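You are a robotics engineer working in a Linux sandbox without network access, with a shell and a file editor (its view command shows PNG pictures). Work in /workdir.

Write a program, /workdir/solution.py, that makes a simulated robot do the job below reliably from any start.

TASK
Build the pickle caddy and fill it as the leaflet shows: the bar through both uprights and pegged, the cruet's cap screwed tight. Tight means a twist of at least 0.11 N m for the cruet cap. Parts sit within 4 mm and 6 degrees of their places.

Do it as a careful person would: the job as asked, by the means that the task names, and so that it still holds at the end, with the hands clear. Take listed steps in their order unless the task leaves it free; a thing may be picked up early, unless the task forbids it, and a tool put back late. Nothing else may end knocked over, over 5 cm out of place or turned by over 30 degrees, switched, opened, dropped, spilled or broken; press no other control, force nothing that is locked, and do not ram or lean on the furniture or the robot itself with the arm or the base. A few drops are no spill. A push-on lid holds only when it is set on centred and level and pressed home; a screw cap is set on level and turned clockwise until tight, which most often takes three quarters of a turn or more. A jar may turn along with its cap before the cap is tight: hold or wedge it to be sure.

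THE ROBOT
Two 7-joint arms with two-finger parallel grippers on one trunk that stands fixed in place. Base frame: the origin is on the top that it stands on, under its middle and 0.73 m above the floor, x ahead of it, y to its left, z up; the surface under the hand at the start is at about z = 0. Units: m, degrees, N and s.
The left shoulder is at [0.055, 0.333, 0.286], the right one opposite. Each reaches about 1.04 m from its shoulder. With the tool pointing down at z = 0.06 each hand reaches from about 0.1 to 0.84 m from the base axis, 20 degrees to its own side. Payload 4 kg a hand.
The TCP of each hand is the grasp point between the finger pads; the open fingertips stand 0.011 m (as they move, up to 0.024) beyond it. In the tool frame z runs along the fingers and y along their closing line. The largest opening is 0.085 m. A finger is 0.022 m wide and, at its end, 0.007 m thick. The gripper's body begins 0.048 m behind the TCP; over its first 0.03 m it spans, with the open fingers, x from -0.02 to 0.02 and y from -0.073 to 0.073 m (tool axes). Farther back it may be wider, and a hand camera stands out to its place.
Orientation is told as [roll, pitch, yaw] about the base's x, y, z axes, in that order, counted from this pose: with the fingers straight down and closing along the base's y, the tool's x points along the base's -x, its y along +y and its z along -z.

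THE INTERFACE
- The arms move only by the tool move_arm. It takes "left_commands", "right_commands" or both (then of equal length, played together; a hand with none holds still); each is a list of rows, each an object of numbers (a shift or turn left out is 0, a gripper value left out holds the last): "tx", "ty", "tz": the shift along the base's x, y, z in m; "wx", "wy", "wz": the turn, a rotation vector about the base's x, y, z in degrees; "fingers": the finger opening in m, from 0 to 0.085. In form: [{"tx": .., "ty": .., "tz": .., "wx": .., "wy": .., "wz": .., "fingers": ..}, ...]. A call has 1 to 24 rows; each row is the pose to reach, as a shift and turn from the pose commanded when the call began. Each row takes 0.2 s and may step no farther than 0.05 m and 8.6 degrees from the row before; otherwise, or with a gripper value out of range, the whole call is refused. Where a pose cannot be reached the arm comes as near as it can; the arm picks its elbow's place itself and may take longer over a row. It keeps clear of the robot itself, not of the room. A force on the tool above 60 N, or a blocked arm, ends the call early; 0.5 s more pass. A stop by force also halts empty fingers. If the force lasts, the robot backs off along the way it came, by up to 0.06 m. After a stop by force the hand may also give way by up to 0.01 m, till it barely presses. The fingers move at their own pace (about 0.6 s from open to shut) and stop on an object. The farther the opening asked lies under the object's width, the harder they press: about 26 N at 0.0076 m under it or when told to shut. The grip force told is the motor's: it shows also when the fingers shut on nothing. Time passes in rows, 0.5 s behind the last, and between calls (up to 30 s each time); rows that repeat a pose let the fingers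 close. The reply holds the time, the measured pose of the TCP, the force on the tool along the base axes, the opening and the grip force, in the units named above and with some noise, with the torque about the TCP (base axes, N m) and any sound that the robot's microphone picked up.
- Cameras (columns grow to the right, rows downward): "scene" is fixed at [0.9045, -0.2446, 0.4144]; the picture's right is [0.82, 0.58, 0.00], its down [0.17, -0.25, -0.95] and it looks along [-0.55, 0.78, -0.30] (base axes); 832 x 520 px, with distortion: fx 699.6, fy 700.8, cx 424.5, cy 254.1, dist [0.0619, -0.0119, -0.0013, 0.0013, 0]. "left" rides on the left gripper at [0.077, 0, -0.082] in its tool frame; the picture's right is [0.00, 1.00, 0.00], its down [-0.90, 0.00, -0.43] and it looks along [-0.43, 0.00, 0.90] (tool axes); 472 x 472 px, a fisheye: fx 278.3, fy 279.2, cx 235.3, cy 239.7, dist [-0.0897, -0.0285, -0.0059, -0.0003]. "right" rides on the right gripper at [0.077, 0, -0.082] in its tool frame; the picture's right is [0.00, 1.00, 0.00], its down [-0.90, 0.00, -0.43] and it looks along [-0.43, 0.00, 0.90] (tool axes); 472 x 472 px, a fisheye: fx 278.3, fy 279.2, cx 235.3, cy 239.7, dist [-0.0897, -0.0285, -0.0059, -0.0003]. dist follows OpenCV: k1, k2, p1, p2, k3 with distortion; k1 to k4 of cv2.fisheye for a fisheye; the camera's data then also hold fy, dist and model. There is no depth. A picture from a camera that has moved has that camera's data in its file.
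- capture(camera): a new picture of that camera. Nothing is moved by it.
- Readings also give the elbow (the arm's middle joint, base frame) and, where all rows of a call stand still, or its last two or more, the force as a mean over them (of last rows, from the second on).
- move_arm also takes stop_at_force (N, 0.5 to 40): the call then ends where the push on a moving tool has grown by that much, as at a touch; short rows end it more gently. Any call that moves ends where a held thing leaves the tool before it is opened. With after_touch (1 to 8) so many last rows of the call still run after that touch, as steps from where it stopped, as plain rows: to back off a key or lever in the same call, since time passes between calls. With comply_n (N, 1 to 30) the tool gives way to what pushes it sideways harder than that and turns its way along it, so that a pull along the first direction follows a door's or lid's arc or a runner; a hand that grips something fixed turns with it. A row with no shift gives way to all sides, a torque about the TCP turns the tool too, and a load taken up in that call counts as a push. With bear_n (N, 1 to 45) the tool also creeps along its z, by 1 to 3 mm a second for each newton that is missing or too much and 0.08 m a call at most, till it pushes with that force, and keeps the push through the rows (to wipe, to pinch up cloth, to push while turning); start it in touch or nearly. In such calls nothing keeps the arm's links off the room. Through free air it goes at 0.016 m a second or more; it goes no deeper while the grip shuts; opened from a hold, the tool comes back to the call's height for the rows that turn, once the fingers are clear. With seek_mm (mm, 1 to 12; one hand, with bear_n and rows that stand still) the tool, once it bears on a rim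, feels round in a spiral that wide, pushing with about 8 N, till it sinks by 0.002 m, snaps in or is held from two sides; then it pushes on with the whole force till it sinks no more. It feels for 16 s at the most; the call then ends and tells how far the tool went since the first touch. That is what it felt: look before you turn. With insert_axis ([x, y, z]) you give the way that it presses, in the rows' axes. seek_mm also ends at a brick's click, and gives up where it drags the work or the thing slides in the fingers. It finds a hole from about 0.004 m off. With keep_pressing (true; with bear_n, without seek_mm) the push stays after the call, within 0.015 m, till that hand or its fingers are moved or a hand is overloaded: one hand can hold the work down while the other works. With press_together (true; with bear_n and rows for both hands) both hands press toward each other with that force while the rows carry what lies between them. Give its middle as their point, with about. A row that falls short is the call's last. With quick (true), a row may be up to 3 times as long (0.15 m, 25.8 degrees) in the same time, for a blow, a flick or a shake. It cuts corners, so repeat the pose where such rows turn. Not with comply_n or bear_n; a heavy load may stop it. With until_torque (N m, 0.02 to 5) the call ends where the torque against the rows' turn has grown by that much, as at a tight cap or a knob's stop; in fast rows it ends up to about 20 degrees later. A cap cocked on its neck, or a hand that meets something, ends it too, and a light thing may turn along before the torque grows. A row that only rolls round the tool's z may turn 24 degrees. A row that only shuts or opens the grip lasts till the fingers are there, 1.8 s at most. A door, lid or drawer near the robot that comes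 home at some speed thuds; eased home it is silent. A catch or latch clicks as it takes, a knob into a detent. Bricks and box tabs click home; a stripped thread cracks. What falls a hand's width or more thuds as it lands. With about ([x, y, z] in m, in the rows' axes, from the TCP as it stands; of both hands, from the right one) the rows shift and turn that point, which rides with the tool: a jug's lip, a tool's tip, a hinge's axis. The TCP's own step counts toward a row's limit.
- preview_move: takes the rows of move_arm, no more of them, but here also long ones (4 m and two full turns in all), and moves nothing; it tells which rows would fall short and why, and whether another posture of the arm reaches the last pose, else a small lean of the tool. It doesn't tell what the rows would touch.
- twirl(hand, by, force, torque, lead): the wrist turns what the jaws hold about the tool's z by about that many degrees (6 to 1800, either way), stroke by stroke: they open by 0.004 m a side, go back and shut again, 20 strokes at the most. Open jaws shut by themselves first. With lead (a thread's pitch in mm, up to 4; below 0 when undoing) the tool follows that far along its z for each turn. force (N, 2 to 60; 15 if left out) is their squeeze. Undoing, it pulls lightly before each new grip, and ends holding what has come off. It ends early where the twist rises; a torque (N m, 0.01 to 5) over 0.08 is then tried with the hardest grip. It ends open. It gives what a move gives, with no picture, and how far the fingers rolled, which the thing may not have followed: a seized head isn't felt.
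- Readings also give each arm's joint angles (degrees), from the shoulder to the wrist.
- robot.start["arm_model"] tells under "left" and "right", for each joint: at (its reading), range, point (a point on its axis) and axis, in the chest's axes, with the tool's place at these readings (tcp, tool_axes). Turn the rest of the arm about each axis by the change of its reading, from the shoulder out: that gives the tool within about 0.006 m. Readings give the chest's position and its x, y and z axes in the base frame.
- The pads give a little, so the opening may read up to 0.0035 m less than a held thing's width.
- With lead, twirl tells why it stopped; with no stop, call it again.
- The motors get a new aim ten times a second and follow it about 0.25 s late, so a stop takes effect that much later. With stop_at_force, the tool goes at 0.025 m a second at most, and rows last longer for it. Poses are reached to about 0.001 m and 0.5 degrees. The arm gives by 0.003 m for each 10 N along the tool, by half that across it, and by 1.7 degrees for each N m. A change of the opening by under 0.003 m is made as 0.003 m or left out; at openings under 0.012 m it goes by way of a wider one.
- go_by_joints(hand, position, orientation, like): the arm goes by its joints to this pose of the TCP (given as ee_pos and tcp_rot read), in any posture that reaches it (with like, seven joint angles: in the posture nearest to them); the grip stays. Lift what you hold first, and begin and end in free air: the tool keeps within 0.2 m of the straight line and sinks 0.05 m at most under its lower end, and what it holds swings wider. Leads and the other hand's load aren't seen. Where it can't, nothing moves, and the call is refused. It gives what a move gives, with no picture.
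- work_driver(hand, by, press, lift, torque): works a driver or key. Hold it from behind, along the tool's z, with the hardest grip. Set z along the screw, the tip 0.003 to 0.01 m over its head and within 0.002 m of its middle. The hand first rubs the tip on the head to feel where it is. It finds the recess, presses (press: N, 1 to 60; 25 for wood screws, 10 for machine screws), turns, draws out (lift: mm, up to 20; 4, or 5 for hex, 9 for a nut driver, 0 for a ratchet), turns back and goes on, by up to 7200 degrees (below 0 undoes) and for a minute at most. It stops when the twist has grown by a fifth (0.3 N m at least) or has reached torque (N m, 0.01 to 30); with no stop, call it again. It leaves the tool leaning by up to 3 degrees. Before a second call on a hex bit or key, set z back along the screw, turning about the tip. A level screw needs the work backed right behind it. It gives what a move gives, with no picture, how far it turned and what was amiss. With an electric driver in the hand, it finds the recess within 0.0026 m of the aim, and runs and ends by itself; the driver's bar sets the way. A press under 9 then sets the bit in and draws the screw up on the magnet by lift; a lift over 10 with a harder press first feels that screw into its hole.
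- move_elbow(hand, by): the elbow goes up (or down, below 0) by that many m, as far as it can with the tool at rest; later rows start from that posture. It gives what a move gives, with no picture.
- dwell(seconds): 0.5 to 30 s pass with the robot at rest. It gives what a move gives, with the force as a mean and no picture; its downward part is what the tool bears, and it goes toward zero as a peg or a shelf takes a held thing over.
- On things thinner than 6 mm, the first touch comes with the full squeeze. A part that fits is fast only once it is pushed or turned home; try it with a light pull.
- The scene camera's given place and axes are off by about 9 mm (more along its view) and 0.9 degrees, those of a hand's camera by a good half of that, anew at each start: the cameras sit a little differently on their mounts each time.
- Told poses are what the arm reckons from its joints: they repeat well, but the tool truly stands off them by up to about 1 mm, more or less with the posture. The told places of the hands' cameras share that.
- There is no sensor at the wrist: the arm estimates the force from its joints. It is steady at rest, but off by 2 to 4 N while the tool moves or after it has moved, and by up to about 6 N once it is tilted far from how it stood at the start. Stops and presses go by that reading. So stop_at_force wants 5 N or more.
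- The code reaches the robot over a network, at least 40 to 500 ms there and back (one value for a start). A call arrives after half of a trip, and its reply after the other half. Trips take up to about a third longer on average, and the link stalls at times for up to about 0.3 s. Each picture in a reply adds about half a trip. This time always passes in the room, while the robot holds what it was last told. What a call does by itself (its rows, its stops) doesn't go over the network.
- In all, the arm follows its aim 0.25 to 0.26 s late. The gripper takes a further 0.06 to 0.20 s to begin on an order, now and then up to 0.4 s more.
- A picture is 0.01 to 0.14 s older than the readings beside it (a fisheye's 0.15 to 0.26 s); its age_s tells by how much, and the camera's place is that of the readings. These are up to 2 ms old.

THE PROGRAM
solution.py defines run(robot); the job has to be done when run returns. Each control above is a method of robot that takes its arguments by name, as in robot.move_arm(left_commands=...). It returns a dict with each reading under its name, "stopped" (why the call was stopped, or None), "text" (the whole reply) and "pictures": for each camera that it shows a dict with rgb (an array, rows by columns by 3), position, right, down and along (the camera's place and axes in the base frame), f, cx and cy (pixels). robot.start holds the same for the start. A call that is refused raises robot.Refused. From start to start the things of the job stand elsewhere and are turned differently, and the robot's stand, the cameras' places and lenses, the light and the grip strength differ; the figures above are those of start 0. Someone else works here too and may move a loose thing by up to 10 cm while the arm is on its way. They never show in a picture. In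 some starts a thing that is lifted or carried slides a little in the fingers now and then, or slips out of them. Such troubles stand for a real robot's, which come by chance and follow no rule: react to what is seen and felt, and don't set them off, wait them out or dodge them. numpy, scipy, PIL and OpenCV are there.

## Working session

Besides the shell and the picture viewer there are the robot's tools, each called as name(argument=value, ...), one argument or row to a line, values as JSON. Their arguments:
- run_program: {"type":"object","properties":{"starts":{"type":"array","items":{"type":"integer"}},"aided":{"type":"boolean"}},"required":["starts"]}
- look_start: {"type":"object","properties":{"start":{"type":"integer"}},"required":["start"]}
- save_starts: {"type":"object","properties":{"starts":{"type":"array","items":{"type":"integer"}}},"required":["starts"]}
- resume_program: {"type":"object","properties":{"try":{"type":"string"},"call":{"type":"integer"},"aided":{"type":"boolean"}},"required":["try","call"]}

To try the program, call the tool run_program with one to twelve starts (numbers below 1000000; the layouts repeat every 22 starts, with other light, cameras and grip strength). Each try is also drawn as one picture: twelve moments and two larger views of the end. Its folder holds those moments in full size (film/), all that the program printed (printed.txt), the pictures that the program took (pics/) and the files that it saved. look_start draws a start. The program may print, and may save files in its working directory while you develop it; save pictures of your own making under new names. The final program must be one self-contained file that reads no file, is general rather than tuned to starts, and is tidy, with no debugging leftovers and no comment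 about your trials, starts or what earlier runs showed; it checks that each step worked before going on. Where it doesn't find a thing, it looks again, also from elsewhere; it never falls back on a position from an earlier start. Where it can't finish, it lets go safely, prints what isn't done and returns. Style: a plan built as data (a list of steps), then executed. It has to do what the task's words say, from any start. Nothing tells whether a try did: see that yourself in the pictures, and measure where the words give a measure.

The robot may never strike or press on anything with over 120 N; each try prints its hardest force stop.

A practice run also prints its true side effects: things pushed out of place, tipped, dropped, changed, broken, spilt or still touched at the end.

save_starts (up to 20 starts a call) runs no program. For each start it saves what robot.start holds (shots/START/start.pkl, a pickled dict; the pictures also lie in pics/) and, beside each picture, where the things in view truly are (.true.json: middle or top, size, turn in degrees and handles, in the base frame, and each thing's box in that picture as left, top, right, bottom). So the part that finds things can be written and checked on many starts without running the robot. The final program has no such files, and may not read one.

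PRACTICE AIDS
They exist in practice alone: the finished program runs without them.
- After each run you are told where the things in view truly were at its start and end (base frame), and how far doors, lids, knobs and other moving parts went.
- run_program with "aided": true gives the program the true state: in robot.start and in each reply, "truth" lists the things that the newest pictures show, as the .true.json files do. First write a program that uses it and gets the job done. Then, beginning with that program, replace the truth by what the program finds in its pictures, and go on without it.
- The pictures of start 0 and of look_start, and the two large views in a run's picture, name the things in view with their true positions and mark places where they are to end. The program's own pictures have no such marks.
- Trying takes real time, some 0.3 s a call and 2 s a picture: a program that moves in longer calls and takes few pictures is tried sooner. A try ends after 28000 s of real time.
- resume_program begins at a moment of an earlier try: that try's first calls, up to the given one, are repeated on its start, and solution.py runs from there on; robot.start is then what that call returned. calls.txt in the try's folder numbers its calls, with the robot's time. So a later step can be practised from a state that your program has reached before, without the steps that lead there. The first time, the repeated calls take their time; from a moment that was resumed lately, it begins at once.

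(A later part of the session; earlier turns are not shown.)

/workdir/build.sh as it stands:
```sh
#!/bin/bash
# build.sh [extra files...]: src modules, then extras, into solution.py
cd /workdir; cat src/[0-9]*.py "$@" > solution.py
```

```bash
cd /workdir; cat src/58_hand.py; cat dev/mkres.py | head -50
```

```text
# ---------------------------------------------------------------- a hand and its load

TOUCH = 7
SAG = 22 * MM  # the room that is left under a load, as it may slide down in the fingers


def aligned(thing, target):
    """The target pose, spun as far as the thing's symmetry allows toward how it is turned now."""
    if thing.solid.round:
        return frame(target[:3, 3], swing(thing.pose[:3, 2], target[:3, 2]) @ thing.pose[:3, :3])
    return min((target @ frame(rotation=turn(spin * Z)) for spin in (0, np.pi)),
               key=lambda pose: gap_between(pose, thing.pose)[1])


class Hand:
    """An arm that moves among known things, and the load that it holds."""

    def __init__(self, robot, side):
        self.arm, self.things, self.seats = Arm(robot, side), {}, {}
        self.load = self.grip = self.in_hand = self.as_taken = self.taken_from = None

    @property
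    def slide(self):
        """How far the load has slid down in the fingers."""
        return (self.arm.pose @ (self.as_taken - self.in_hand))[2, 3]

    def others(self, thing):
        return [other for other in self.things.values() if other is not thing]

    def follow(self):
        """Keeps the load's pose up with the hand, and notices when it has slipped out."""
        if self.load is None:
            return
        self.load.pose = self.arm.pose @ self.in_hand
        if self.arm.opening < (self.grip.width - 5) * MM:
            self.load.pose = landed(self.load, self.others(self.load))
            name, self.load = self.load.name, None
            raise Trouble(f"the {name} slipped out of the fingers")

    def move(self, goal, step=45 * MM, **options):
        """Goes straight to the goal; tells whether nothing stopped the hand."""
        finished = self.arm.move(goal, step, **options)
        self.follow()
        return finished

    def travel(self, goal, opening=None):
        """Goes to the goal over whatever is in the way."""
        for _ in range(2):
            body = [hand_points(frame(), width) for width in {self.arm.opening, opening or self.arm.opening}]
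            if self.load:
                load = carry(self.in_hand, self.load.solid.skin)
                body += [load, load - SAG * self.arm.pose[2, :3], load - SAG * goal[2, :3]]
            self.arm.play(rows_through(route(self.arm.pose, goal, np.vstack(body), self.others(self.load))), opening)
            self.follow()
            distance, angle = gap_between(self.arm.pose, goal)
            if distance < 4 * MM and angle < 3 * DEG:
                return
            if self.arm.stopped or norm(self.arm.force) > 12:
                break
        raise Trouble("the hand did not get to its goal")

    def tool_for(self, target):
        """The tool's pose that has the load at the target."""
        return aligned(self.load, target) @ inverse(self.in_hand)

    def come_down(self, thing, tool):
        """Goes the last bit of the way to that pose on the thing, feeling for what may be in the way."""
        self.move(backed(tool, 0.8 * APPROACH))
        self.move(tool, 5 * MM, stop_at_force=TOUCH + 1)
        if gap_between(self.arm.pose, tool)[0] > 3.5 * MM:
            raise Trouble(f"the hand was held up on its way to the {thing.name}")

    def close_on(self, thing, grip):
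        self.arm.set_opening((grip.width - 8) * MM)
        if not -4.5 < self.arm.opening / MM - grip.width < 2.5:
            self.arm.set_opening(grip.opening)
            raise Trouble(f"the fingers did not close on the {thing.name} as they should")
        self.load, self.grip, self.taken_from = thing, grip, thing.pose
        self.in_hand = self.as_taken = inverse(self.arm.pose) @ thing.pose
        self.seats.pop(thing.name, None)

    def carry_to(self, tool):
        """Draws the load gently up and out of what it stands in, and brings it to that pose of the tool."""
        self.move(shifted(self.arm.pose, 24 * MM * Z), 6 * MM)
        self.travel(tool)

    def let_go(self, retreat=APPROACH):
        self.load = None
        self.arm.set_opening((self.grip.width + 9) * MM)
        goal = backed(self.arm.pose, retreat)
        if retreat and not self.move(goal, 15 * MM):
            self.move(goal, 15 * MM)

    def put_down(self, goal):
        """Lowers the load from just above the goal till it touches, and leaves it there."""
        self.move(shifted(self.tool_for(goal), 20 * MM * Z), 10 * MM)
        self.move(shifted(self.tool_for(goal), -(6 * MM + self.slide) * Z), 2 * MM, stop_at_force=TOUCH)
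        self.let_go()

    def press(self, force, poses):
        """Plays the poses while the tool bears down with that force."""
        self.arm.play(poses, bear_n=force, insert_axis=[0.0, 0.0, -1.0])
        self.follow()

    def ease_off(self):
        """Takes the push off the tool."""
        for _ in range(3):
            if self.arm.force[2] > 3.5:
                self.move(shifted(self.arm.pose, 0.3 * MM * self.arm.force[2] * Z))

    def recover(self):
        """Puts back whatever the hand still holds, and lifts the hand clear."""
        if not self.load:
            self.move(backed(self.arm.pose, 30 * MM), 15 * MM)
        elif self.load.name in self.seats:
            self.let_go()
        else:
            self.move(shifted(self.arm.pose, (25 * MM + self.slide) * Z), 8 * MM)
            self.travel(shifted(self.taken_from @ inverse(self.in_hand), 25 * MM * Z))
            self.put_down(self.taken_from)

    def withdraw(self):
        """Leaves the hand empty and clear of the work."""
        try:
            self.recover()
        except Trouble:
            if self.load:
                self.move(shifted(self.arm.pose, -self.load.centre[2] * Z), 3 * MM, stop_at_force=TOUCH)
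                self.let_go()
        self.move(shifted(self.arm.pose, max(0.28 - self.arm.pose[2, 3], 0) * Z), 25 * MM)
"""mkres.py RUN STEPNAME [laststep] [extra.py]: builds solution.py that goes on from that step of that run; prints the call number"""
import sys,pickle,glob,subprocess,numpy as np
def states(run):
    f=open(sorted(glob.glob(f'/workdir/runs/{run}*/states.pkl'))[0],'rb'); out={}
    while True:
        try: k,v=pickle.load(f); out[k]=v
        except EOFError: return out
def plain(x):
    if isinstance(x,np.ndarray): return np.round(x,7).tolist()
    if isinstance(x,dict): return {k:plain(v) for k,v in x.items()}
    if isinstance(x,(tuple,list)): return tuple(plain(v) for v in x)
    if isinstance(x,np.generic): return x.item()
    return x
run,name=sys.argv[1:3]; last=sys.argv[3] if len(sys.argv)>3 else 'peg 2'
S=states(run); k=[k for k in S if isinstance(k,tuple) and k[1]==name][0]
open('/workdir/dev/_res.py','w').write(f'''
_ST={plain(S[k])!r}
def _main(robot):
    if robot.start['t']<1: return _run(robot)
    w=Worker(robot); _restore(w,_ST)
    if '_exp' in globals(): return _exp(w,robot)
    for step in PLAN:
        if step.part not in w.seats or step.part=={name!r}:
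            if not carry_out(w,step): break
        if step.part=={last!r}: break
    if 'peg 2' in w.seats: print('review',[s.part for s in review(w)])
    w.withdraw()
''')
subprocess.run(['/workdir/build.sh','dev/trace.py','dev/_res.py']+sys.argv[4:]); print('call',k[2])
```

```bash
cd /workdir; export OMP_NUM_THREADS=1 OPENBLAS_NUM_THREADS=1; ls runs/042_start121/pics | grep png | tr '\n' ' ' | sed 's/_left.png//g' | cut -c1-900; echo; python3 - <<'E'
from PIL import Image, ImageDraw
import glob,os
fs=sorted(glob.glob('/workdir/runs/042_start121/pics/*_left.png'))
ids=[int(os.path.basename(f)[:3]) for f in fs]
sel=[f for f,i in zip(fs,ids) if 455<=i<=610]
print([os.path.basename(f)[:3] for f in sel])
sel=sel[::2][:20]
W=Image.new('RGB',(5*330,4*330))
for k,f in enumerate(sel):
    im=Image.open(f).resize((330,330)); ImageDraw.Draw(im).text((3,3),os.path.basename(f)[:3],fill='yellow'); W.paste(im,(k%5*330,k//5*330))
W.save('/workdir/pics/s121.png')
E
```

```text
000 000_right.png 000_scene.png 006 009 013 016 020 023 027 031 035 039 043 047 051 055 064 073 077 080 084 093 102 105 109 112 121 129 132 135 145 154 157 161 164 172 182 185 188 192 199 207 210 213 221 231 234 237 241 248 259 262 265 269 276 286 289 292 318 321 324 331 340 344 353 363 372 383 392 402 411 420 432 443 455 466 469 472 475 483 492 495 498 501 509 512 517 520 525 528 533 536 542 545 550 553 558 561 566 569 574 577 583 586 591 594 599 602 607 610 615 621 628 631 634 641 644 649 653 659 662 665 672 674 679 682 689 692 695 698 701 704 707 714 720 724 727 730 733 736 743 748 755 759 762 766 

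['455', '466', '469', '472', '475', '483', '492', '495', '498', '501', '509', '512', '517', '520', '525', '528', '533', '536', '542', '545', '550', '553', '558', '561', '566', '569', '574', '577', '583', '586', '591', '594', '599', '602', '607', '610']
```

View /workdir/pics/s121.png

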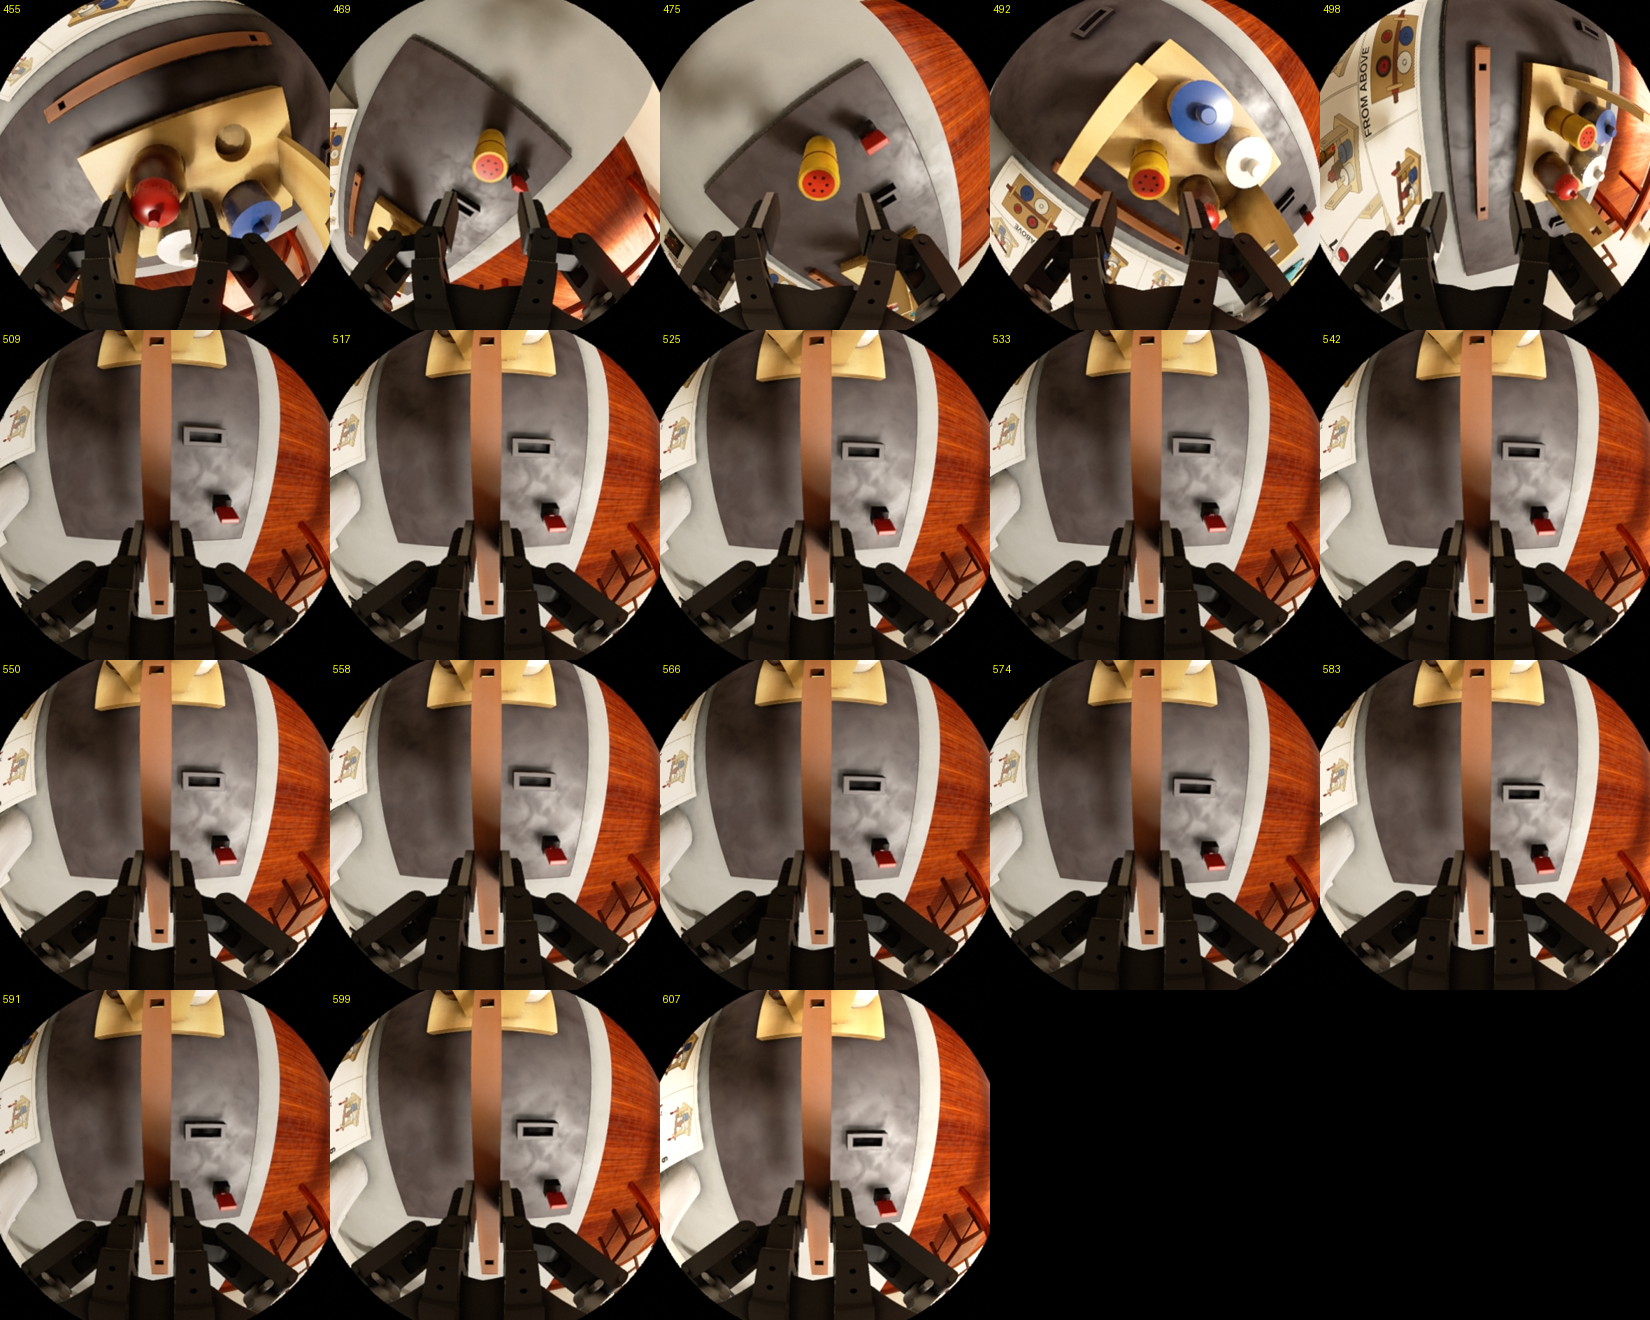

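```bash
cd /workdir; ./build.sh dev/trace.py; grep -n "SEE_LOAD\|ENTER\|def _tr\|def wrap\|SEE_BASE" dev/trace.py | cut -c1-260
```

```text
(no output)
```

run_program(
  starts=[121,132,133,134,135,136,137,138,139,140,141],
  aided=true,
)

```text
start 121: the program ran to its end; ended at 896 s after 586 calls; force stops 0; side effects: none; picture: runs/043_start121/film.png
truly, at the start (base frame, m): caddy base middle [0.341, 0.6, 0.024], turned 91.0 degrees; white pickle crock middle [0.491, 0.632, 0.033], turned 32.0 degrees; blue pickle crock middle [0.298, 0.772, 0.038], turned -29.0 degrees; soy cruet middle [0.455, 0.216, 0.037], turned -67.0 degrees; chilli shaker middle [0.358, 0.904, 0.052], turned -159.0 degrees; caddy upright middle [0.395, 0.401, 0.085], turned 91.0 degrees; locking peg middle [0.427, 0.312, 0.038], turned 91.0 degrees; caddy upright middle [0.386, 0.801, 0.085], turned 91.0 degrees; locking peg middle [0.414, 0.892, 0.038], turned 91.0 degrees; carrying bar middle [0.211, 0.598, 0.02], turned 91.0 degrees; white crock lid middle [0.303, 0.233, 0.023], turned -4.0 degrees; blue crock lid middle [0.215, 0.787, 0.025], turned 173.0 degrees; cruet cap middle [0.164, 0.355, 0.021], turned 170.0 degrees; pickle caddy leaflet middle [0.045, 0.6, 0.133], turned 90.0 degrees; folded yellow t-shirt middle [0.335, -0.445, 0.031], turned 91.0 degrees; folded yellow t-shirt middle [0.325, -0.449, 0.01], turned 89.0 degrees
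truly, at the end (base frame, m): caddy base middle [0.34, 0.602, 0.024], turned 91.0 degrees; white pickle crock middle [0.376, 0.566, 0.044], turned 79.0 degrees; blue pickle crock middle [0.374, 0.639, 0.044], turned -30.0 degrees; soy cruet middle [0.304, 0.565, 0.055], turned 8.0 degrees; chilli shaker middle [0.304, 0.638, 0.058], turned -173.0 degrees; caddy upright middle [0.342, 0.513, 0.091], turned 91.0 degrees; locking peg middle [0.342, 0.502, 0.154], turned 91.0 degrees; caddy upright middle [0.338, 0.691, 0.091], turned 91.0 degrees; locking peg middle [0.337, 0.7, 0.154], turned 91.0 degrees; carrying bar middle [0.34, 0.601, 0.142], turned 91.0 degrees; white crock lid middle [0.375, 0.567, 0.077], turned 68.0 degrees; blue crock lid middle [0.373, 0.639, 0.077], turned 161.0 degrees; cruet cap middle [0.304, 0.565, 0.094], turned 12.0 degrees; black board middle [0.321, 0.6, 0.015], turned 91.0 degrees; teal t-shirt middle [0.278, -0.14, 0.022], its own corners (two of the hem, then the upper outer ends) [[0.329, -0.117, 0.003], [0.274, -0.146, 0.002], [0.246, -0.078, 0.001], [0.322, -0.255, 0.002]], the middle of its top edge [0.233, -0.175, 0.002], 22% lying open; folded yellow t-shirt middle [0.335, -0.445, 0.031], turned 91.0 degrees
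the caddy is built and filled

start 132: the program ran to its end; ended at 1139 s after 666 calls; force stops 0; side effects: none; picture: runs/043_start132/film.png
truly, at the start (base frame, m): caddy base middle [0.35, 0.693, 0.024], turned 86.0 degrees; white pickle crock middle [0.337, 0.479, 0.038], turned -10.0 degrees; blue pickle crock middle [0.362, 0.98, 0.038], turned 179.0 degrees; soy cruet middle [0.479, 0.212, 0.023], turned -10.0 degrees; chilli shaker middle [0.514, 0.738, 0.052], turned 63.0 degrees; caddy upright middle [0.44, 0.45, 0.085], turned 90.0 degrees; locking peg middle [0.47, 0.36, 0.038], turned 90.0 degrees; caddy upright middle [0.44, 0.85, 0.085], turned 90.0 degrees; locking peg middle [0.47, 0.94, 0.038], turned 90.0 degrees; carrying bar middle [0.228, 0.587, 0.02], turned 95.0 degrees; white crock lid middle [0.285, 0.317, 0.025], turned 106.0 degrees; blue crock lid middle [0.274, 0.875, 0.025], turned 107.0 degrees; cruet cap middle [0.249, 0.386, 0.026], turned 42.0 degrees; pickle caddy leaflet middle [0.089, 0.653, 0.133], turned 91.0 degrees; black board middle [0.37, 0.65, 0.015], turned 90.0 degrees; teal t-shirt middle [0.328, -0.09, 0.022], its own corners (two of the hem, then the upper outer ends) [[0.379, -0.067, 0.003], [0.324, -0.096, 0.002], [0.296, -0.028, 0.001], [0.372, -0.205, 0.002]], the middle of its top edge [0.283, -0.125, 0.002], 22% lying open
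truly, at the end (base frame, m): caddy base middle [0.349, 0.694, 0.024], turned 86.0 degrees; white pickle crock middle [0.381, 0.656, 0.044], turned 14.0 degrees; blue pickle crock middle [0.386, 0.729, 0.044], turned 169.0 degrees; soy cruet middle [0.309, 0.661, 0.055], turned -75.0 degrees; chilli shaker middle [0.316, 0.733, 0.058], turned 66.0 degrees; caddy upright middle [0.343, 0.606, 0.091], turned 86.0 degrees; locking peg middle [0.343, 0.597, 0.154], turned 86.0 degrees; caddy upright middle [0.355, 0.783, 0.091], turned 86.0 degrees; locking peg middle [0.354, 0.795, 0.154], turned 86.0 degrees; carrying bar middle [0.349, 0.696, 0.142], turned 87.0 degrees; white crock lid middle [0.381, 0.657, 0.077], turned 132.0 degrees; blue crock lid middle [0.386, 0.73, 0.077], turned 85.0 degrees; cruet cap middle [0.309, 0.661, 0.094], turned -145.0 degrees; black board middle [0.37, 0.65, 0.015], turned 90.0 degrees; teal t-shirt middle [0.328, -0.09, 0.022], its own corners (two of the hem, then the upper outer ends) [[0.379, -0.067, 0.003], [0.324, -0.096, 0.002], [0.296, -0.028, 0.001], [0.372, -0.205, 0.002]], the middle of its top edge [0.283, -0.125, 0.002], 22% lying open; folded yellow t-shirt middle [0.385, -0.395, 0.031], turned 91.0 degrees
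the caddy is built and filled

start 133: the program ran to its end; ended at 917 s after 629 calls; force stops 0; side effects: none; picture: runs/043_start133/film.png
truly, at the start (base frame, m): caddy base middle [0.361, 0.687, 0.024], turned 80.0 degrees; white pickle crock middle [0.312, 0.487, 0.038], turned 96.0 degrees; blue pickle crock middle [0.309, 0.855, 0.038], turned 66.0 degrees; soy cruet middle [0.316, 0.275, 0.023], turned 179.0 degrees; chilli shaker middle [0.224, 1.123, 0.017], turned -2.0 degrees; caddy upright middle [0.406, 0.501, 0.085], turned 90.0 degrees; locking peg middle [0.436, 0.411, 0.038], turned 90.0 degrees; caddy upright middle [0.405, 0.901, 0.085], turned 90.0 degrees; locking peg middle [0.434, 0.991, 0.038], turned 90.0 degrees; carrying bar middle [0.225, 0.7, 0.02], turned 90.0 degrees; white crock lid middle [0.43, 0.332, 0.022], turned 49.0 degrees; blue crock lid middle [0.232, 0.976, 0.025], turned 117.0 degrees; cruet cap middle [0.207, 0.512, 0.026], turned 81.0 degrees; pickle caddy leaflet middle [0.059, 0.643, 0.133], turned 92.0 degrees; hand mill leaflet middle [-0.177, 0.92, 0.133], turned 90.0 degrees; teal t-shirt middle [0.278, -0.04, 0.022], its own corners (two of the hem, then the upper outer ends) [[0.329, -0.017, 0.003], [0.274, -0.046, 0.002], [0.246, 0.022, 0.001], [0.322, -0.155, 0.002]], the middle of its top edge [0.233, -0.075, 0.002], 22% lying open
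truly, at the end (base frame, m): caddy base middle [0.361, 0.689, 0.024], turned 80.0 degrees; white pickle crock middle [0.39, 0.648, 0.044], turned 116.0 degrees; blue pickle crock middle [0.403, 0.72, 0.044], turned 68.0 degrees; soy cruet middle [0.319, 0.66, 0.055], turned -117.0 degrees; chilli shaker middle [0.333, 0.732, 0.058], turned 87.0 degrees; caddy upright middle [0.346, 0.602, 0.091], turned 80.0 degrees; locking peg middle [0.344, 0.593, 0.154], turned 80.0 degrees; caddy upright middle [0.377, 0.775, 0.091], turned 80.0 degrees; locking peg middle [0.379, 0.787, 0.154], turned 79.0 degrees; carrying bar middle [0.361, 0.69, 0.142], turned 80.0 degrees; white crock lid middle [0.39, 0.647, 0.077], turned 132.0 degrees; blue crock lid middle [0.403, 0.72, 0.077], turned 107.0 degrees; cruet cap middle [0.319, 0.66, 0.094], turned 2.0 degrees; black board middle [0.335, 0.7, 0.015], turned 90.0 degrees; folded yellow t-shirt middle [0.335, -0.345, 0.031], turned 91.0 degrees; folded yellow t-shirt middle [0.325, -0.349, 0.01], turned 89.0 degrees
the caddy is built and filled

start 134: the program ran to its end; ended at 924 s after 585 calls; force stops 0; side effects: none; picture: runs/043_start134/film.png
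truly, at the start (base frame, m): caddy base middle [0.381, 0.657, 0.024], turned 95.0 degrees; white pickle crock middle [0.239, 0.504, 0.038], turned 91.0 degrees; blue pickle crock middle [0.276, 0.832, 0.038], turned -172.0 degrees; soy cruet middle [0.266, 0.4, 0.049], turned 88.0 degrees; chilli shaker middle [0.411, 0.902, 0.052], turned -34.0 degrees; caddy upright middle [0.354, 0.492, 0.085], turned 91.0 degrees; locking peg middle [0.386, 0.402, 0.038], turned 91.0 degrees; caddy upright middle [0.345, 0.892, 0.085], turned 91.0 degrees; locking peg middle [0.372, 0.982, 0.038], turned 91.0 degrees; carrying bar middle [0.169, 0.687, 0.02], turned 91.0 degrees; white crock lid middle [0.385, 0.321, 0.021], turned 113.0 degrees; blue crock lid middle [0.099, 1.003, 0.019], turned -22.0 degrees; cruet cap middle [0.167, 0.476, 0.026], turned -95.0 degrees; teal t-shirt middle [0.228, -0.04, 0.022], its own corners (two of the hem, then the upper outer ends) [[0.279, -0.017, 0.003], [0.224, -0.046, 0.002], [0.196, 0.022, 0.001], [0.272, -0.155, 0.002]], the middle of its top edge [0.183, -0.075, 0.002], 22% lying open; black board middle [0.279, 0.69, 0.015], turned 91.0 degrees
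truly, at the end (base frame, m): caddy base middle [0.38, 0.659, 0.024], turned 95.0 degrees; white pickle crock middle [0.419, 0.626, 0.044], turned 92.0 degrees; blue pickle crock middle [0.413, 0.698, 0.044], turned 179.0 degrees; soy cruet middle [0.347, 0.619, 0.055], turned 72.0 degrees; chilli shaker middle [0.341, 0.692, 0.058], turned -37.0 degrees; caddy upright middle [0.388, 0.57, 0.091], turned 95.0 degrees; locking peg middle [0.39, 0.559, 0.154], turned 95.0 degrees; caddy upright middle [0.373, 0.746, 0.091], turned 95.0 degrees; locking peg middle [0.371, 0.756, 0.154], turned 96.0 degrees; carrying bar middle [0.381, 0.657, 0.142], turned 95.0 degrees; white crock lid middle [0.418, 0.627, 0.077], turned 180.0 degrees; blue crock lid middle [0.412, 0.698, 0.077], turned -43.0 degrees; cruet cap middle [0.347, 0.619, 0.094], turned 136.0 degrees; black board middle [0.279, 0.69, 0.015], turned 91.0 degrees; folded yellow t-shirt middle [0.285, -0.345, 0.031], turned 91.0 degrees; folded yellow t-shirt middle [0.275, -0.349, 0.01], turned 89.0 degrees
the caddy is built and filled

start 135: the program ran to its end; ended at 1033 s after 684 calls; force stops 0; side effects: none; picture: runs/043_start135/film.png
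truly, at the start (base frame, m): caddy base middle [0.358, 0.597, 0.024], turned 3.0 degrees; white pickle crock middle [0.483, 0.415, 0.035], turned -168.0 degrees; blue pickle crock middle [0.275, 0.785, 0.038], turned 90.0 degrees; soy cruet middle [0.368, 0.216, 0.037], turned 124.0 degrees; chilli shaker middle [0.299, 0.719, 0.052], turned 33.0 degrees; caddy upright middle [0.39, 0.4, 0.085], turned 90.0 degrees; locking peg middle [0.42, 0.31, 0.038], turned 90.0 degrees; caddy upright middle [0.39, 0.8, 0.085], turned 90.0 degrees; locking peg middle [0.42, 0.89, 0.038], turned 90.0 degrees; carrying bar middle [0.21, 0.6, 0.02], turned 90.0 degrees; white crock lid middle [0.233, 0.274, 0.025], turned 94.0 degrees; blue crock lid middle [0.195, 0.84, 0.025], turned 79.0 degrees; cruet cap middle [0.152, 0.353, 0.014], turned 93.0 degrees; pickle caddy leaflet middle [0.045, 0.675, 0.133], turned 90.0 degrees; black board middle [0.32, 0.6, 0.015], turned 90.0 degrees; teal t-shirt middle [0.278, -0.14, 0.022], its own corners (two of the hem, then the upper outer ends) [[0.329, -0.117, 0.003], [0.274, -0.146, 0.002], [0.246, -0.078, 0.001], [0.322, -0.255, 0.002]], the middle of its top edge [0.233, -0.175, 0.002], 22% lying open
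truly, at the end (base frame, m): caddy base middle [0.359, 0.598, 0.024], turned 3.0 degrees; white pickle crock middle [0.326, 0.561, 0.044], turned -139.0 degrees; blue pickle crock middle [0.397, 0.566, 0.044], turned 25.0 degrees; soy cruet middle [0.32, 0.633, 0.055], turned 61.0 degrees; chilli shaker middle [0.394, 0.637, 0.058], turned 14.0 degrees; caddy upright middle [0.27, 0.593, 0.091], turned 3.0 degrees; locking peg middle [0.26, 0.594, 0.154], turned -177.0 degrees; caddy upright middle [0.448, 0.603, 0.091], turned 3.0 degrees; locking peg middle [0.458, 0.604, 0.154], turned -178.0 degrees; carrying bar middle [0.359, 0.598, 0.142], turned -177.0 degrees; white crock lid middle [0.325, 0.562, 0.077], turned -171.0 degrees; blue crock lid middle [0.396, 0.566, 0.077], turned 45.0 degrees; cruet cap middle [0.32, 0.633, 0.094], turned -14.0 degrees; black board middle [0.32, 0.6, 0.015], turned 90.0 degrees; teal t-shirt middle [0.278, -0.14, 0.022], its own corners (two of the hem, then the upper outer ends) [[0.329, -0.117, 0.003], [0.274, -0.146, 0.002], [0.246, -0.078, 0.001], [0.322, -0.255, 0.002]], the middle of its top edge [0.233, -0.175, 0.002], 22% lying open; folded yellow t-shirt middle [0.335, -0.445, 0.031], turned 91.0 degrees
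peg 1: the peg 1 did not go into its seat
the caddy is built and filled

start 136: the program ran to its end; ended at 1099 s after 603 calls; force stops 0; side effects: none; picture: runs/043_start136/film.png
truly, at the start (base frame, m): caddy base middle [0.466, 0.584, 0.024], turned 99.0 degrees; white pickle crock middle [0.325, 0.465, 0.038], turned 90.0 degrees; blue pickle crock middle [0.31, 0.873, 0.038], turned 101.0 degrees; soy cruet middle [0.352, 0.265, 0.037], turned 88.0 degrees; chilli shaker middle [0.304, 0.942, 0.052], turned 21.0 degrees; caddy upright middle [0.44, 0.45, 0.085], turned 90.0 degrees; locking peg middle [0.47, 0.36, 0.038], turned 90.0 degrees; caddy upright middle [0.44, 0.85, 0.085], turned 90.0 degrees; locking peg middle [0.47, 0.94, 0.038], turned 90.0 degrees; carrying bar middle [0.26, 0.65, 0.02], turned 90.0 degrees; white crock lid middle [0.311, 0.341, 0.025], turned 8.0 degrees; blue crock lid middle [0.196, 0.964, 0.019], turned -42.0 degrees; cruet cap middle [0.205, 0.335, 0.02], turned 98.0 degrees; pickle caddy leaflet middle [0.104, 0.661, 0.133], turned 91.0 degrees; teal t-shirt middle [0.328, -0.09, 0.022], its own corners (two of the hem, then the upper outer ends) [[0.379, -0.067, 0.003], [0.324, -0.096, 0.002], [0.296, -0.028, 0.001], [0.372, -0.205, 0.002]], the middle of its top edge [0.283, -0.125, 0.002], 22% lying open; black board middle [0.37, 0.65, 0.015], turned 90.0 degrees
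truly, at the end (base frame, m): caddy base middle [0.467, 0.584, 0.024], turned 99.0 degrees; white pickle crock middle [0.507, 0.555, 0.044], turned 100.0 degrees; blue pickle crock middle [0.496, 0.626, 0.044], turned 99.0 degrees; soy cruet middle [0.435, 0.543, 0.055], turned -38.0 degrees; chilli shaker middle [0.426, 0.615, 0.058], turned -19.0 degrees; caddy upright middle [0.48, 0.496, 0.091], turned 99.0 degrees; locking peg middle [0.48, 0.486, 0.154], turned 98.0 degrees; caddy upright middle [0.454, 0.672, 0.091], turned 98.0 degrees; locking peg middle [0.453, 0.682, 0.154], turned 98.0 degrees; carrying bar middle [0.467, 0.584, 0.142], turned 98.0 degrees; white crock lid middle [0.507, 0.554, 0.077], turned 54.0 degrees; blue crock lid middle [0.496, 0.626, 0.077], turned -49.0 degrees; cruet cap middle [0.435, 0.543, 0.094], turned 113.0 degrees; black board middle [0.37, 0.65, 0.015], turned 90.0 degrees; teal t-shirt middle [0.328, -0.09, 0.022], its own corners (two of the hem, then the upper outer ends) [[0.379, -0.067, 0.003], [0.324, -0.096, 0.002], [0.296, -0.028, 0.001], [0.372, -0.205, 0.002]], the middle of its top edge [0.283, -0.125, 0.002], 22% lying open; folded yellow t-shirt middle [0.385, -0.395, 0.031], turned 91.0 degrees
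the caddy is built and filled

start 137: the program ran to its end; ended at 1321 s after 703 calls; force stops 0; side effects: none; picture: runs/043_start137/film.png
truly, at the start (base frame, m): caddy base middle [0.43, 0.686, 0.024], turned 87.0 degrees; white pickle crock middle [0.541, 0.471, 0.033], turned -96.0 degrees; blue pickle crock middle [0.379, 1.023, 0.034], turned 104.0 degrees; soy cruet middle [0.346, 0.266, 0.037], turned -144.0 degrees; chilli shaker middle [0.351, 0.913, 0.052], turned -130.0 degrees; caddy upright middle [0.44, 0.45, 0.085], turned 90.0 degrees; locking peg middle [0.47, 0.36, 0.038], turned 90.0 degrees; caddy upright middle [0.44, 0.85, 0.085], turned 90.0 degrees; locking peg middle [0.47, 0.94, 0.038], turned 90.0 degrees; carrying bar middle [0.246, 0.674, 0.02], turned 104.0 degrees; white crock lid middle [0.26, 0.313, 0.025], turned -88.0 degrees; blue crock lid middle [0.266, 0.892, 0.025], turned -61.0 degrees; cruet cap middle [0.236, 0.428, 0.026], turned -158.0 degrees; pickle caddy leaflet middle [0.091, 0.626, 0.133], turned 91.0 degrees; teal t-shirt middle [0.328, -0.09, 0.022], its own corners (two of the hem, then the upper outer ends) [[0.379, -0.067, 0.003], [0.324, -0.096, 0.002], [0.296, -0.028, 0.001], [0.372, -0.205, 0.002]], the middle of its top edge [0.283, -0.125, 0.002], 22% lying open; black board middle [0.37, 0.65, 0.015], turned 90.0 degrees
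truly, at the end (base frame, m): caddy base middle [0.43, 0.688, 0.024], turned 86.0 degrees; white pickle crock middle [0.463, 0.65, 0.044], turned -74.0 degrees; blue pickle crock middle [0.466, 0.722, 0.044], turned 161.0 degrees; soy cruet middle [0.39, 0.654, 0.055], turned 117.0 degrees; chilli shaker middle [0.397, 0.727, 0.058], turned -157.0 degrees; caddy upright middle [0.423, 0.599, 0.091], turned 86.0 degrees; locking peg middle [0.423, 0.59, 0.154], turned 86.0 degrees; caddy upright middle [0.435, 0.776, 0.091], turned 86.0 degrees; locking peg middle [0.436, 0.786, 0.154], turned 86.0 degrees; carrying bar middle [0.429, 0.689, 0.142], turned 86.0 degrees; white crock lid middle [0.463, 0.649, 0.077], turned -48.0 degrees; blue crock lid middle [0.466, 0.722, 0.077], turned -60.0 degrees; cruet cap middle [0.39, 0.654, 0.094], turned -24.0 degrees; black board middle [0.37, 0.65, 0.015], turned 90.0 degrees; teal t-shirt middle [0.328, -0.09, 0.022], its own corners (two of the hem, then the upper outer ends) [[0.379, -0.067, 0.003], [0.324, -0.096, 0.002], [0.296, -0.028, 0.001], [0.372, -0.205, 0.002]], the middle of its top edge [0.283, -0.125, 0.002], 22% lying open; folded yellow t-shirt middle [0.385, -0.395, 0.031], turned 91.0 degrees
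the caddy is built and filled

start 138: the program ran to its end; ended at 979 s after 602 calls; force stops 0; side effects: none; picture: runs/043_start138/film.png
truly, at the start (base frame, m): caddy base middle [0.406, 0.684, 0.024], turned 1.0 degrees; white pickle crock middle [0.355, 0.441, 0.038], turned 5.0 degrees; blue pickle crock middle [0.33, 0.852, 0.038], turned -83.0 degrees; soy cruet middle [0.402, 0.306, 0.049], turned -98.0 degrees; chilli shaker middle [0.4, 1.076, 0.017], turned 3.0 degrees; caddy upright middle [0.445, 0.449, 0.085], turned 91.0 degrees; locking peg middle [0.477, 0.359, 0.038], turned 91.0 degrees; caddy upright middle [0.439, 0.848, 0.085], turned 91.0 degrees; locking peg middle [0.467, 0.939, 0.038], turned 91.0 degrees; carrying bar middle [0.272, 0.565, 0.02], turned -88.0 degrees; white crock lid middle [0.306, 0.267, 0.019], turned 141.0 degrees; blue crock lid middle [0.192, 0.964, 0.019], turned 62.0 degrees; cruet cap middle [0.212, 0.388, 0.02], turned 99.0 degrees; teal t-shirt middle [0.328, -0.09, 0.022], its own corners (two of the hem, then the upper outer ends) [[0.379, -0.067, 0.003], [0.324, -0.096, 0.002], [0.296, -0.028, 0.001], [0.372, -0.205, 0.002]], the middle of its top edge [0.283, -0.125, 0.002], 22% lying open; black board middle [0.372, 0.647, 0.015], turned 91.0 degrees; pickle caddy leaflet middle [0.102, 0.649, 0.133], turned 91.0 degrees
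truly, at the end (base frame, m): caddy base middle [0.407, 0.685, 0.024], turned 1.0 degrees; white pickle crock middle [0.372, 0.65, 0.044], turned -2.0 degrees; blue pickle crock middle [0.444, 0.652, 0.044], turned -117.0 degrees; soy cruet middle [0.34, 0.848, 0.049], turned -11.0 degrees; chilli shaker middle [0.4, 1.076, 0.017], turned 3.0 degrees; caddy upright middle [0.319, 0.684, 0.091], turned 1.0 degrees; locking peg middle [0.477, 0.359, 0.038], turned 91.0 degrees; caddy upright middle [0.495, 0.687, 0.091], turned 1.0 degrees; locking peg middle [0.467, 0.939, 0.038], turned 91.0 degrees; carrying bar middle [0.272, 0.565, 0.02], turned -88.0 degrees; white crock lid middle [0.372, 0.651, 0.077], turned -122.0 degrees; blue crock lid middle [0.444, 0.651, 0.077], turned 40.0 degrees; cruet cap middle [0.34, 0.848, 0.088], turned -93.0 degrees; pickle caddy leaflet middle [0.102, 0.648, 0.133], turned 91.0 degrees; black board middle [0.372, 0.647, 0.015], turned 91.0 degrees; teal t-shirt middle [0.328, -0.09, 0.022], its own corners (two of the hem, then the upper outer ends) [[0.379, -0.067, 0.003], [0.324, -0.096, 0.002], [0.296, -0.028, 0.001], [0.372, -0.205, 0.002]], the middle of its top edge [0.283, -0.125, 0.002], 22% lying open
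blue crock: the blue crock is no longer where it was
blue lid: the blue lid slipped out of the fingers
cap: the cap slipped out of the fingers
cap: the cap does not sit in its seat
cap: the hand did not get to its goal
cap: the cap slipped out of the fingers
cap: the hand did not get to its goal
cap: the hand did not get to its goal
cap: the hand did not get to its goal
cap: the cap slipped out of the fingers
not done: cap, shaker, bar, peg 1, peg 2

start 139: the program ran to its end; ended at 701 s after 434 calls; force stops 0; side effects: caddy radish broken; picture: runs/043_start139/film.png
truly, at the start (base frame, m): caddy base middle [0.363, 0.609, 0.024], turned -95.0 degrees; white pickle crock middle [0.253, 0.405, 0.038], turned -65.0 degrees; blue pickle crock middle [0.492, 0.935, 0.033], turned -23.0 degrees; soy cruet middle [0.294, 0.21, 0.037], turned -93.0 degrees; chilli shaker middle [0.302, 0.898, 0.052], turned 142.0 degrees; caddy upright middle [0.39, 0.4, 0.085], turned 90.0 degrees; locking peg middle [0.42, 0.31, 0.038], turned 90.0 degrees; caddy upright middle [0.39, 0.8, 0.085], turned 90.0 degrees; locking peg middle [0.42, 0.89, 0.038], turned 90.0 degrees; carrying bar middle [0.218, 0.691, 0.02], turned -89.0 degrees; white crock lid middle [0.305, 0.284, 0.025], turned -93.0 degrees; blue crock lid middle [0.198, 0.863, 0.025], turned -175.0 degrees; cruet cap middle [0.151, 0.297, 0.014], turned -119.0 degrees; pickle caddy leaflet middle [0.046, 0.649, 0.133], turned 89.0 degrees; black board middle [0.32, 0.6, 0.015], turned 90.0 degrees; teal t-shirt middle [0.278, -0.14, 0.022], its own corners (two of the hem, then the upper outer ends) [[0.329, -0.117, 0.003], [0.274, -0.146, 0.002], [0.246, -0.078, 0.001], [0.322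, -0.255, 0.002]], the middle of its top edge [0.233, -0.175, 0.002], 22% lying open
truly, at the end (base frame, m): caddy base middle [0.363, 0.609, 0.024], turned -95.0 degrees; white pickle crock middle [0.332, 0.648, 0.044], turned 73.0 degrees; soy cruet middle [0.294, 0.21, 0.037], turned -93.0 degrees; chilli shaker middle [0.302, 0.898, 0.052], turned 142.0 degrees; caddy upright middle [0.355, 0.521, 0.091], turned 85.0 degrees; locking peg middle [0.42, 0.31, 0.038], turned 90.0 degrees; caddy upright middle [0.371, 0.697, 0.091], turned 85.0 degrees; locking peg middle [0.42, 0.89, 0.038], turned 90.0 degrees; carrying bar middle [0.218, 0.691, 0.02], turned -89.0 degrees; white crock lid middle [0.305, 0.284, 0.025], turned -93.0 degrees; blue crock lid middle [0.198, 0.863, 0.025], turned -175.0 degrees; cruet cap middle [0.151, 0.297, 0.014], turned -119.0 degrees; teal t-shirt middle [0.278, -0.14, 0.022], its own corners (two of the hem, then the upper outer ends) [[0.329, -0.117, 0.003], [0.274, -0.146, 0.002], [0.246, -0.078, 0.001], [0.322, -0.255, 0.002]], the middle of its top edge [0.233, -0.175, 0.002], 22% lying open; folded yellow t-shirt middle [0.335, -0.445, 0.031], turned 91.0 degrees; folded yellow t-shirt middle [0.325, -0.449, 0.01], turned 89.0 degrees; pickle caddy leaflet middle [0.046, 0.649, 0.133], turned 89.0 degrees
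blue crock: the blue crock slipped out of the fingers
blue crock: the blue crock is not to be seen
blue crock: the blue crock is not to be seen
blue crock: the blue crock is not to be seen
blue crock: the blue crock is not to be seen
blue crock: the blue crock is not to be seen
blue crock: the blue crock is not to be seen
blue crock: the blue crock is not to be seen
not done: blue crock, white lid, blue lid, cruet, cap, shaker, bar, peg 1, peg 2

start 140: the program ran to its end; ended at 876 s after 640 calls; force stops 0; side effects: none; picture: runs/043_start140/film.png
truly, at the start (base frame, m): caddy base middle [0.445, 0.618, 0.024], turned -10.0 degrees; white pickle crock middle [0.323, 0.482, 0.038], turned 90.0 degrees; blue pickle crock middle [0.321, 0.826, 0.038], turned -56.0 degrees; soy cruet middle [0.354, 0.395, 0.049], turned 3.0 degrees; chilli shaker middle [0.478, 0.753, 0.052], turned -178.0 degrees; caddy upright middle [0.438, 0.467, 0.085], turned 90.0 degrees; locking peg middle [0.468, 0.377, 0.038], turned 90.0 degrees; caddy upright middle [0.436, 0.867, 0.085], turned 90.0 degrees; locking peg middle [0.466, 0.957, 0.038], turned 90.0 degrees; carrying bar middle [0.257, 0.667, 0.02], turned 90.0 degrees; white crock lid middle [0.439, 0.291, 0.02], turned 26.0 degrees; blue crock lid middle [0.262, 0.967, 0.025], turned -76.0 degrees; cruet cap middle [0.236, 0.445, 0.026], turned 40.0 degrees; pickle caddy leaflet middle [0.094, 0.634, 0.133], turned 92.0 degrees; teal t-shirt middle [0.328, -0.09, 0.022], its own corners (two of the hem, then the upper outer ends) [[0.379, -0.067, 0.003], [0.324, -0.096, 0.002], [0.296, -0.028, 0.001], [0.372, -0.205, 0.002]], the middle of its top edge [0.283, -0.125, 0.002], 22%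 lying open; black board middle [0.367, 0.667, 0.015], turned 90.0 degrees
truly, at the end (base frame, m): caddy base middle [0.446, 0.62, 0.024], turned -10.0 degrees; white pickle crock middle [0.404, 0.592, 0.044], turned 83.0 degrees; blue pickle crock middle [0.475, 0.58, 0.044], turned -120.0 degrees; soy cruet middle [0.417, 0.662, 0.055], turned -118.0 degrees; chilli shaker middle [0.488, 0.649, 0.058], turned 129.0 degrees; caddy upright middle [0.533, 0.605, 0.091], turned -10.0 degrees; locking peg middle [0.542, 0.602, 0.154], turned 170.0 degrees; caddy upright middle [0.359, 0.636, 0.091], turned -10.0 degrees; locking peg middle [0.348, 0.638, 0.154], turned -10.0 degrees; carrying bar middle [0.445, 0.62, 0.142], turned 170.0 degrees; white crock lid middle [0.403, 0.592, 0.077], turned 53.0 degrees; blue crock lid middle [0.475, 0.58, 0.077], turned -119.0 degrees; cruet cap middle [0.417, 0.662, 0.094], turned -82.0 degrees; black board middle [0.367, 0.667, 0.015], turned 90.0 degrees; teal t-shirt middle [0.328, -0.09, 0.022], its own corners (two of the hem, then the upper outer ends) [[0.379, -0.067, 0.003], [0.324, -0.096, 0.002], [0.296, -0.028, 0.001], [0.372, -0.205, 0.002]], the middle of its top edge [0.283, -0.125, 0.002], 22% lying open; folded yellow t-shirt middle [0.385, -0.395, 0.031], turned 91.0 degrees
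blue lid: the fingers did not close on the blue lid as they should
the caddy is built and filled

start 141: the program ran to its end; ended at 1025 s after 650 calls; force stops 0; side effects: none; picture: runs/043_start141/film.png
truly, at the start (base frame, m): caddy base middle [0.415, 0.665, 0.024], turned 18.0 degrees; white pickle crock middle [0.36, 0.491, 0.038], turned -62.0 degrees; blue pickle crock middle [0.325, 0.907, 0.038], turned -14.0 degrees; soy cruet middle [0.497, 0.265, 0.037], turned -95.0 degrees; chilli shaker middle [0.386, 0.975, 0.052], turned 1.0 degrees; caddy upright middle [0.44, 0.45, 0.085], turned 90.0 degrees; locking peg middle [0.47, 0.36, 0.038], turned 90.0 degrees; caddy upright middle [0.44, 0.85, 0.085], turned 90.0 degrees; locking peg middle [0.47, 0.94, 0.038], turned 90.0 degrees; carrying bar middle [0.26, 0.62, 0.02], turned -89.0 degrees; white crock lid middle [0.372, 0.352, 0.025], turned 135.0 degrees; blue crock lid middle [0.194, 0.911, 0.016], turned 26.0 degrees; cruet cap middle [0.206, 0.366, 0.02], turned -123.0 degrees; pickle caddy leaflet middle [0.088, 0.643, 0.133], turned 89.0 degrees; teal t-shirt middle [0.328, -0.09, 0.022], its own corners (two of the hem, then the upper outer ends) [[0.379, -0.067, 0.003], [0.324, -0.096, 0.002], [0.296, -0.028, 0.001], [0.372, -0.205, 0.002]], the middle of its top edge [0.283, -0.125, 0.002], 22% lying open; black board middle [0.37, 0.65, 0.015], turned 90.0 degrees
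truly, at the end (base frame, m): caddy base middle [0.416, 0.667, 0.024], turned 18.0 degrees; white pickle crock middle [0.392, 0.623, 0.044], turned -88.0 degrees; blue pickle crock middle [0.461, 0.645, 0.044], turned -57.0 degrees; soy cruet middle [0.371, 0.69, 0.055], turned 115.0 degrees; chilli shaker middle [0.44, 0.712, 0.058], turned -24.0 degrees; caddy upright middle [0.331, 0.641, 0.091], turned 17.0 degrees; locking peg middle [0.322, 0.638, 0.154], turned -163.0 degrees; caddy upright middle [0.501, 0.694, 0.091], turned 18.0 degrees; locking peg middle [0.511, 0.696, 0.154], turned 18.0 degrees; carrying bar middle [0.417, 0.667, 0.142], turned 17.0 degrees; white crock lid middle [0.393, 0.623, 0.077], turned 170.0 degrees; blue crock lid middle [0.461, 0.644, 0.077], turned 30.0 degrees; cruet cap middle [0.371, 0.69, 0.094], turned 176.0 degrees; black board middle [0.37, 0.65, 0.015], turned 90.0 degrees; teal t-shirt middle [0.328, -0.09, 0.022], its own corners (two of the hem, then the upper outer ends) [[0.379, -0.067, 0.003], [0.324, -0.096, 0.002], [0.296, -0.028, 0.001], [0.372, -0.205, 0.002]], the middle of its top edge [0.283, -0.125, 0.002], 22% lying open; folded yellow t-shirt middle [0.385, -0.395, 0.031], turned 91.0 degrees
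the caddy is built and filled
```

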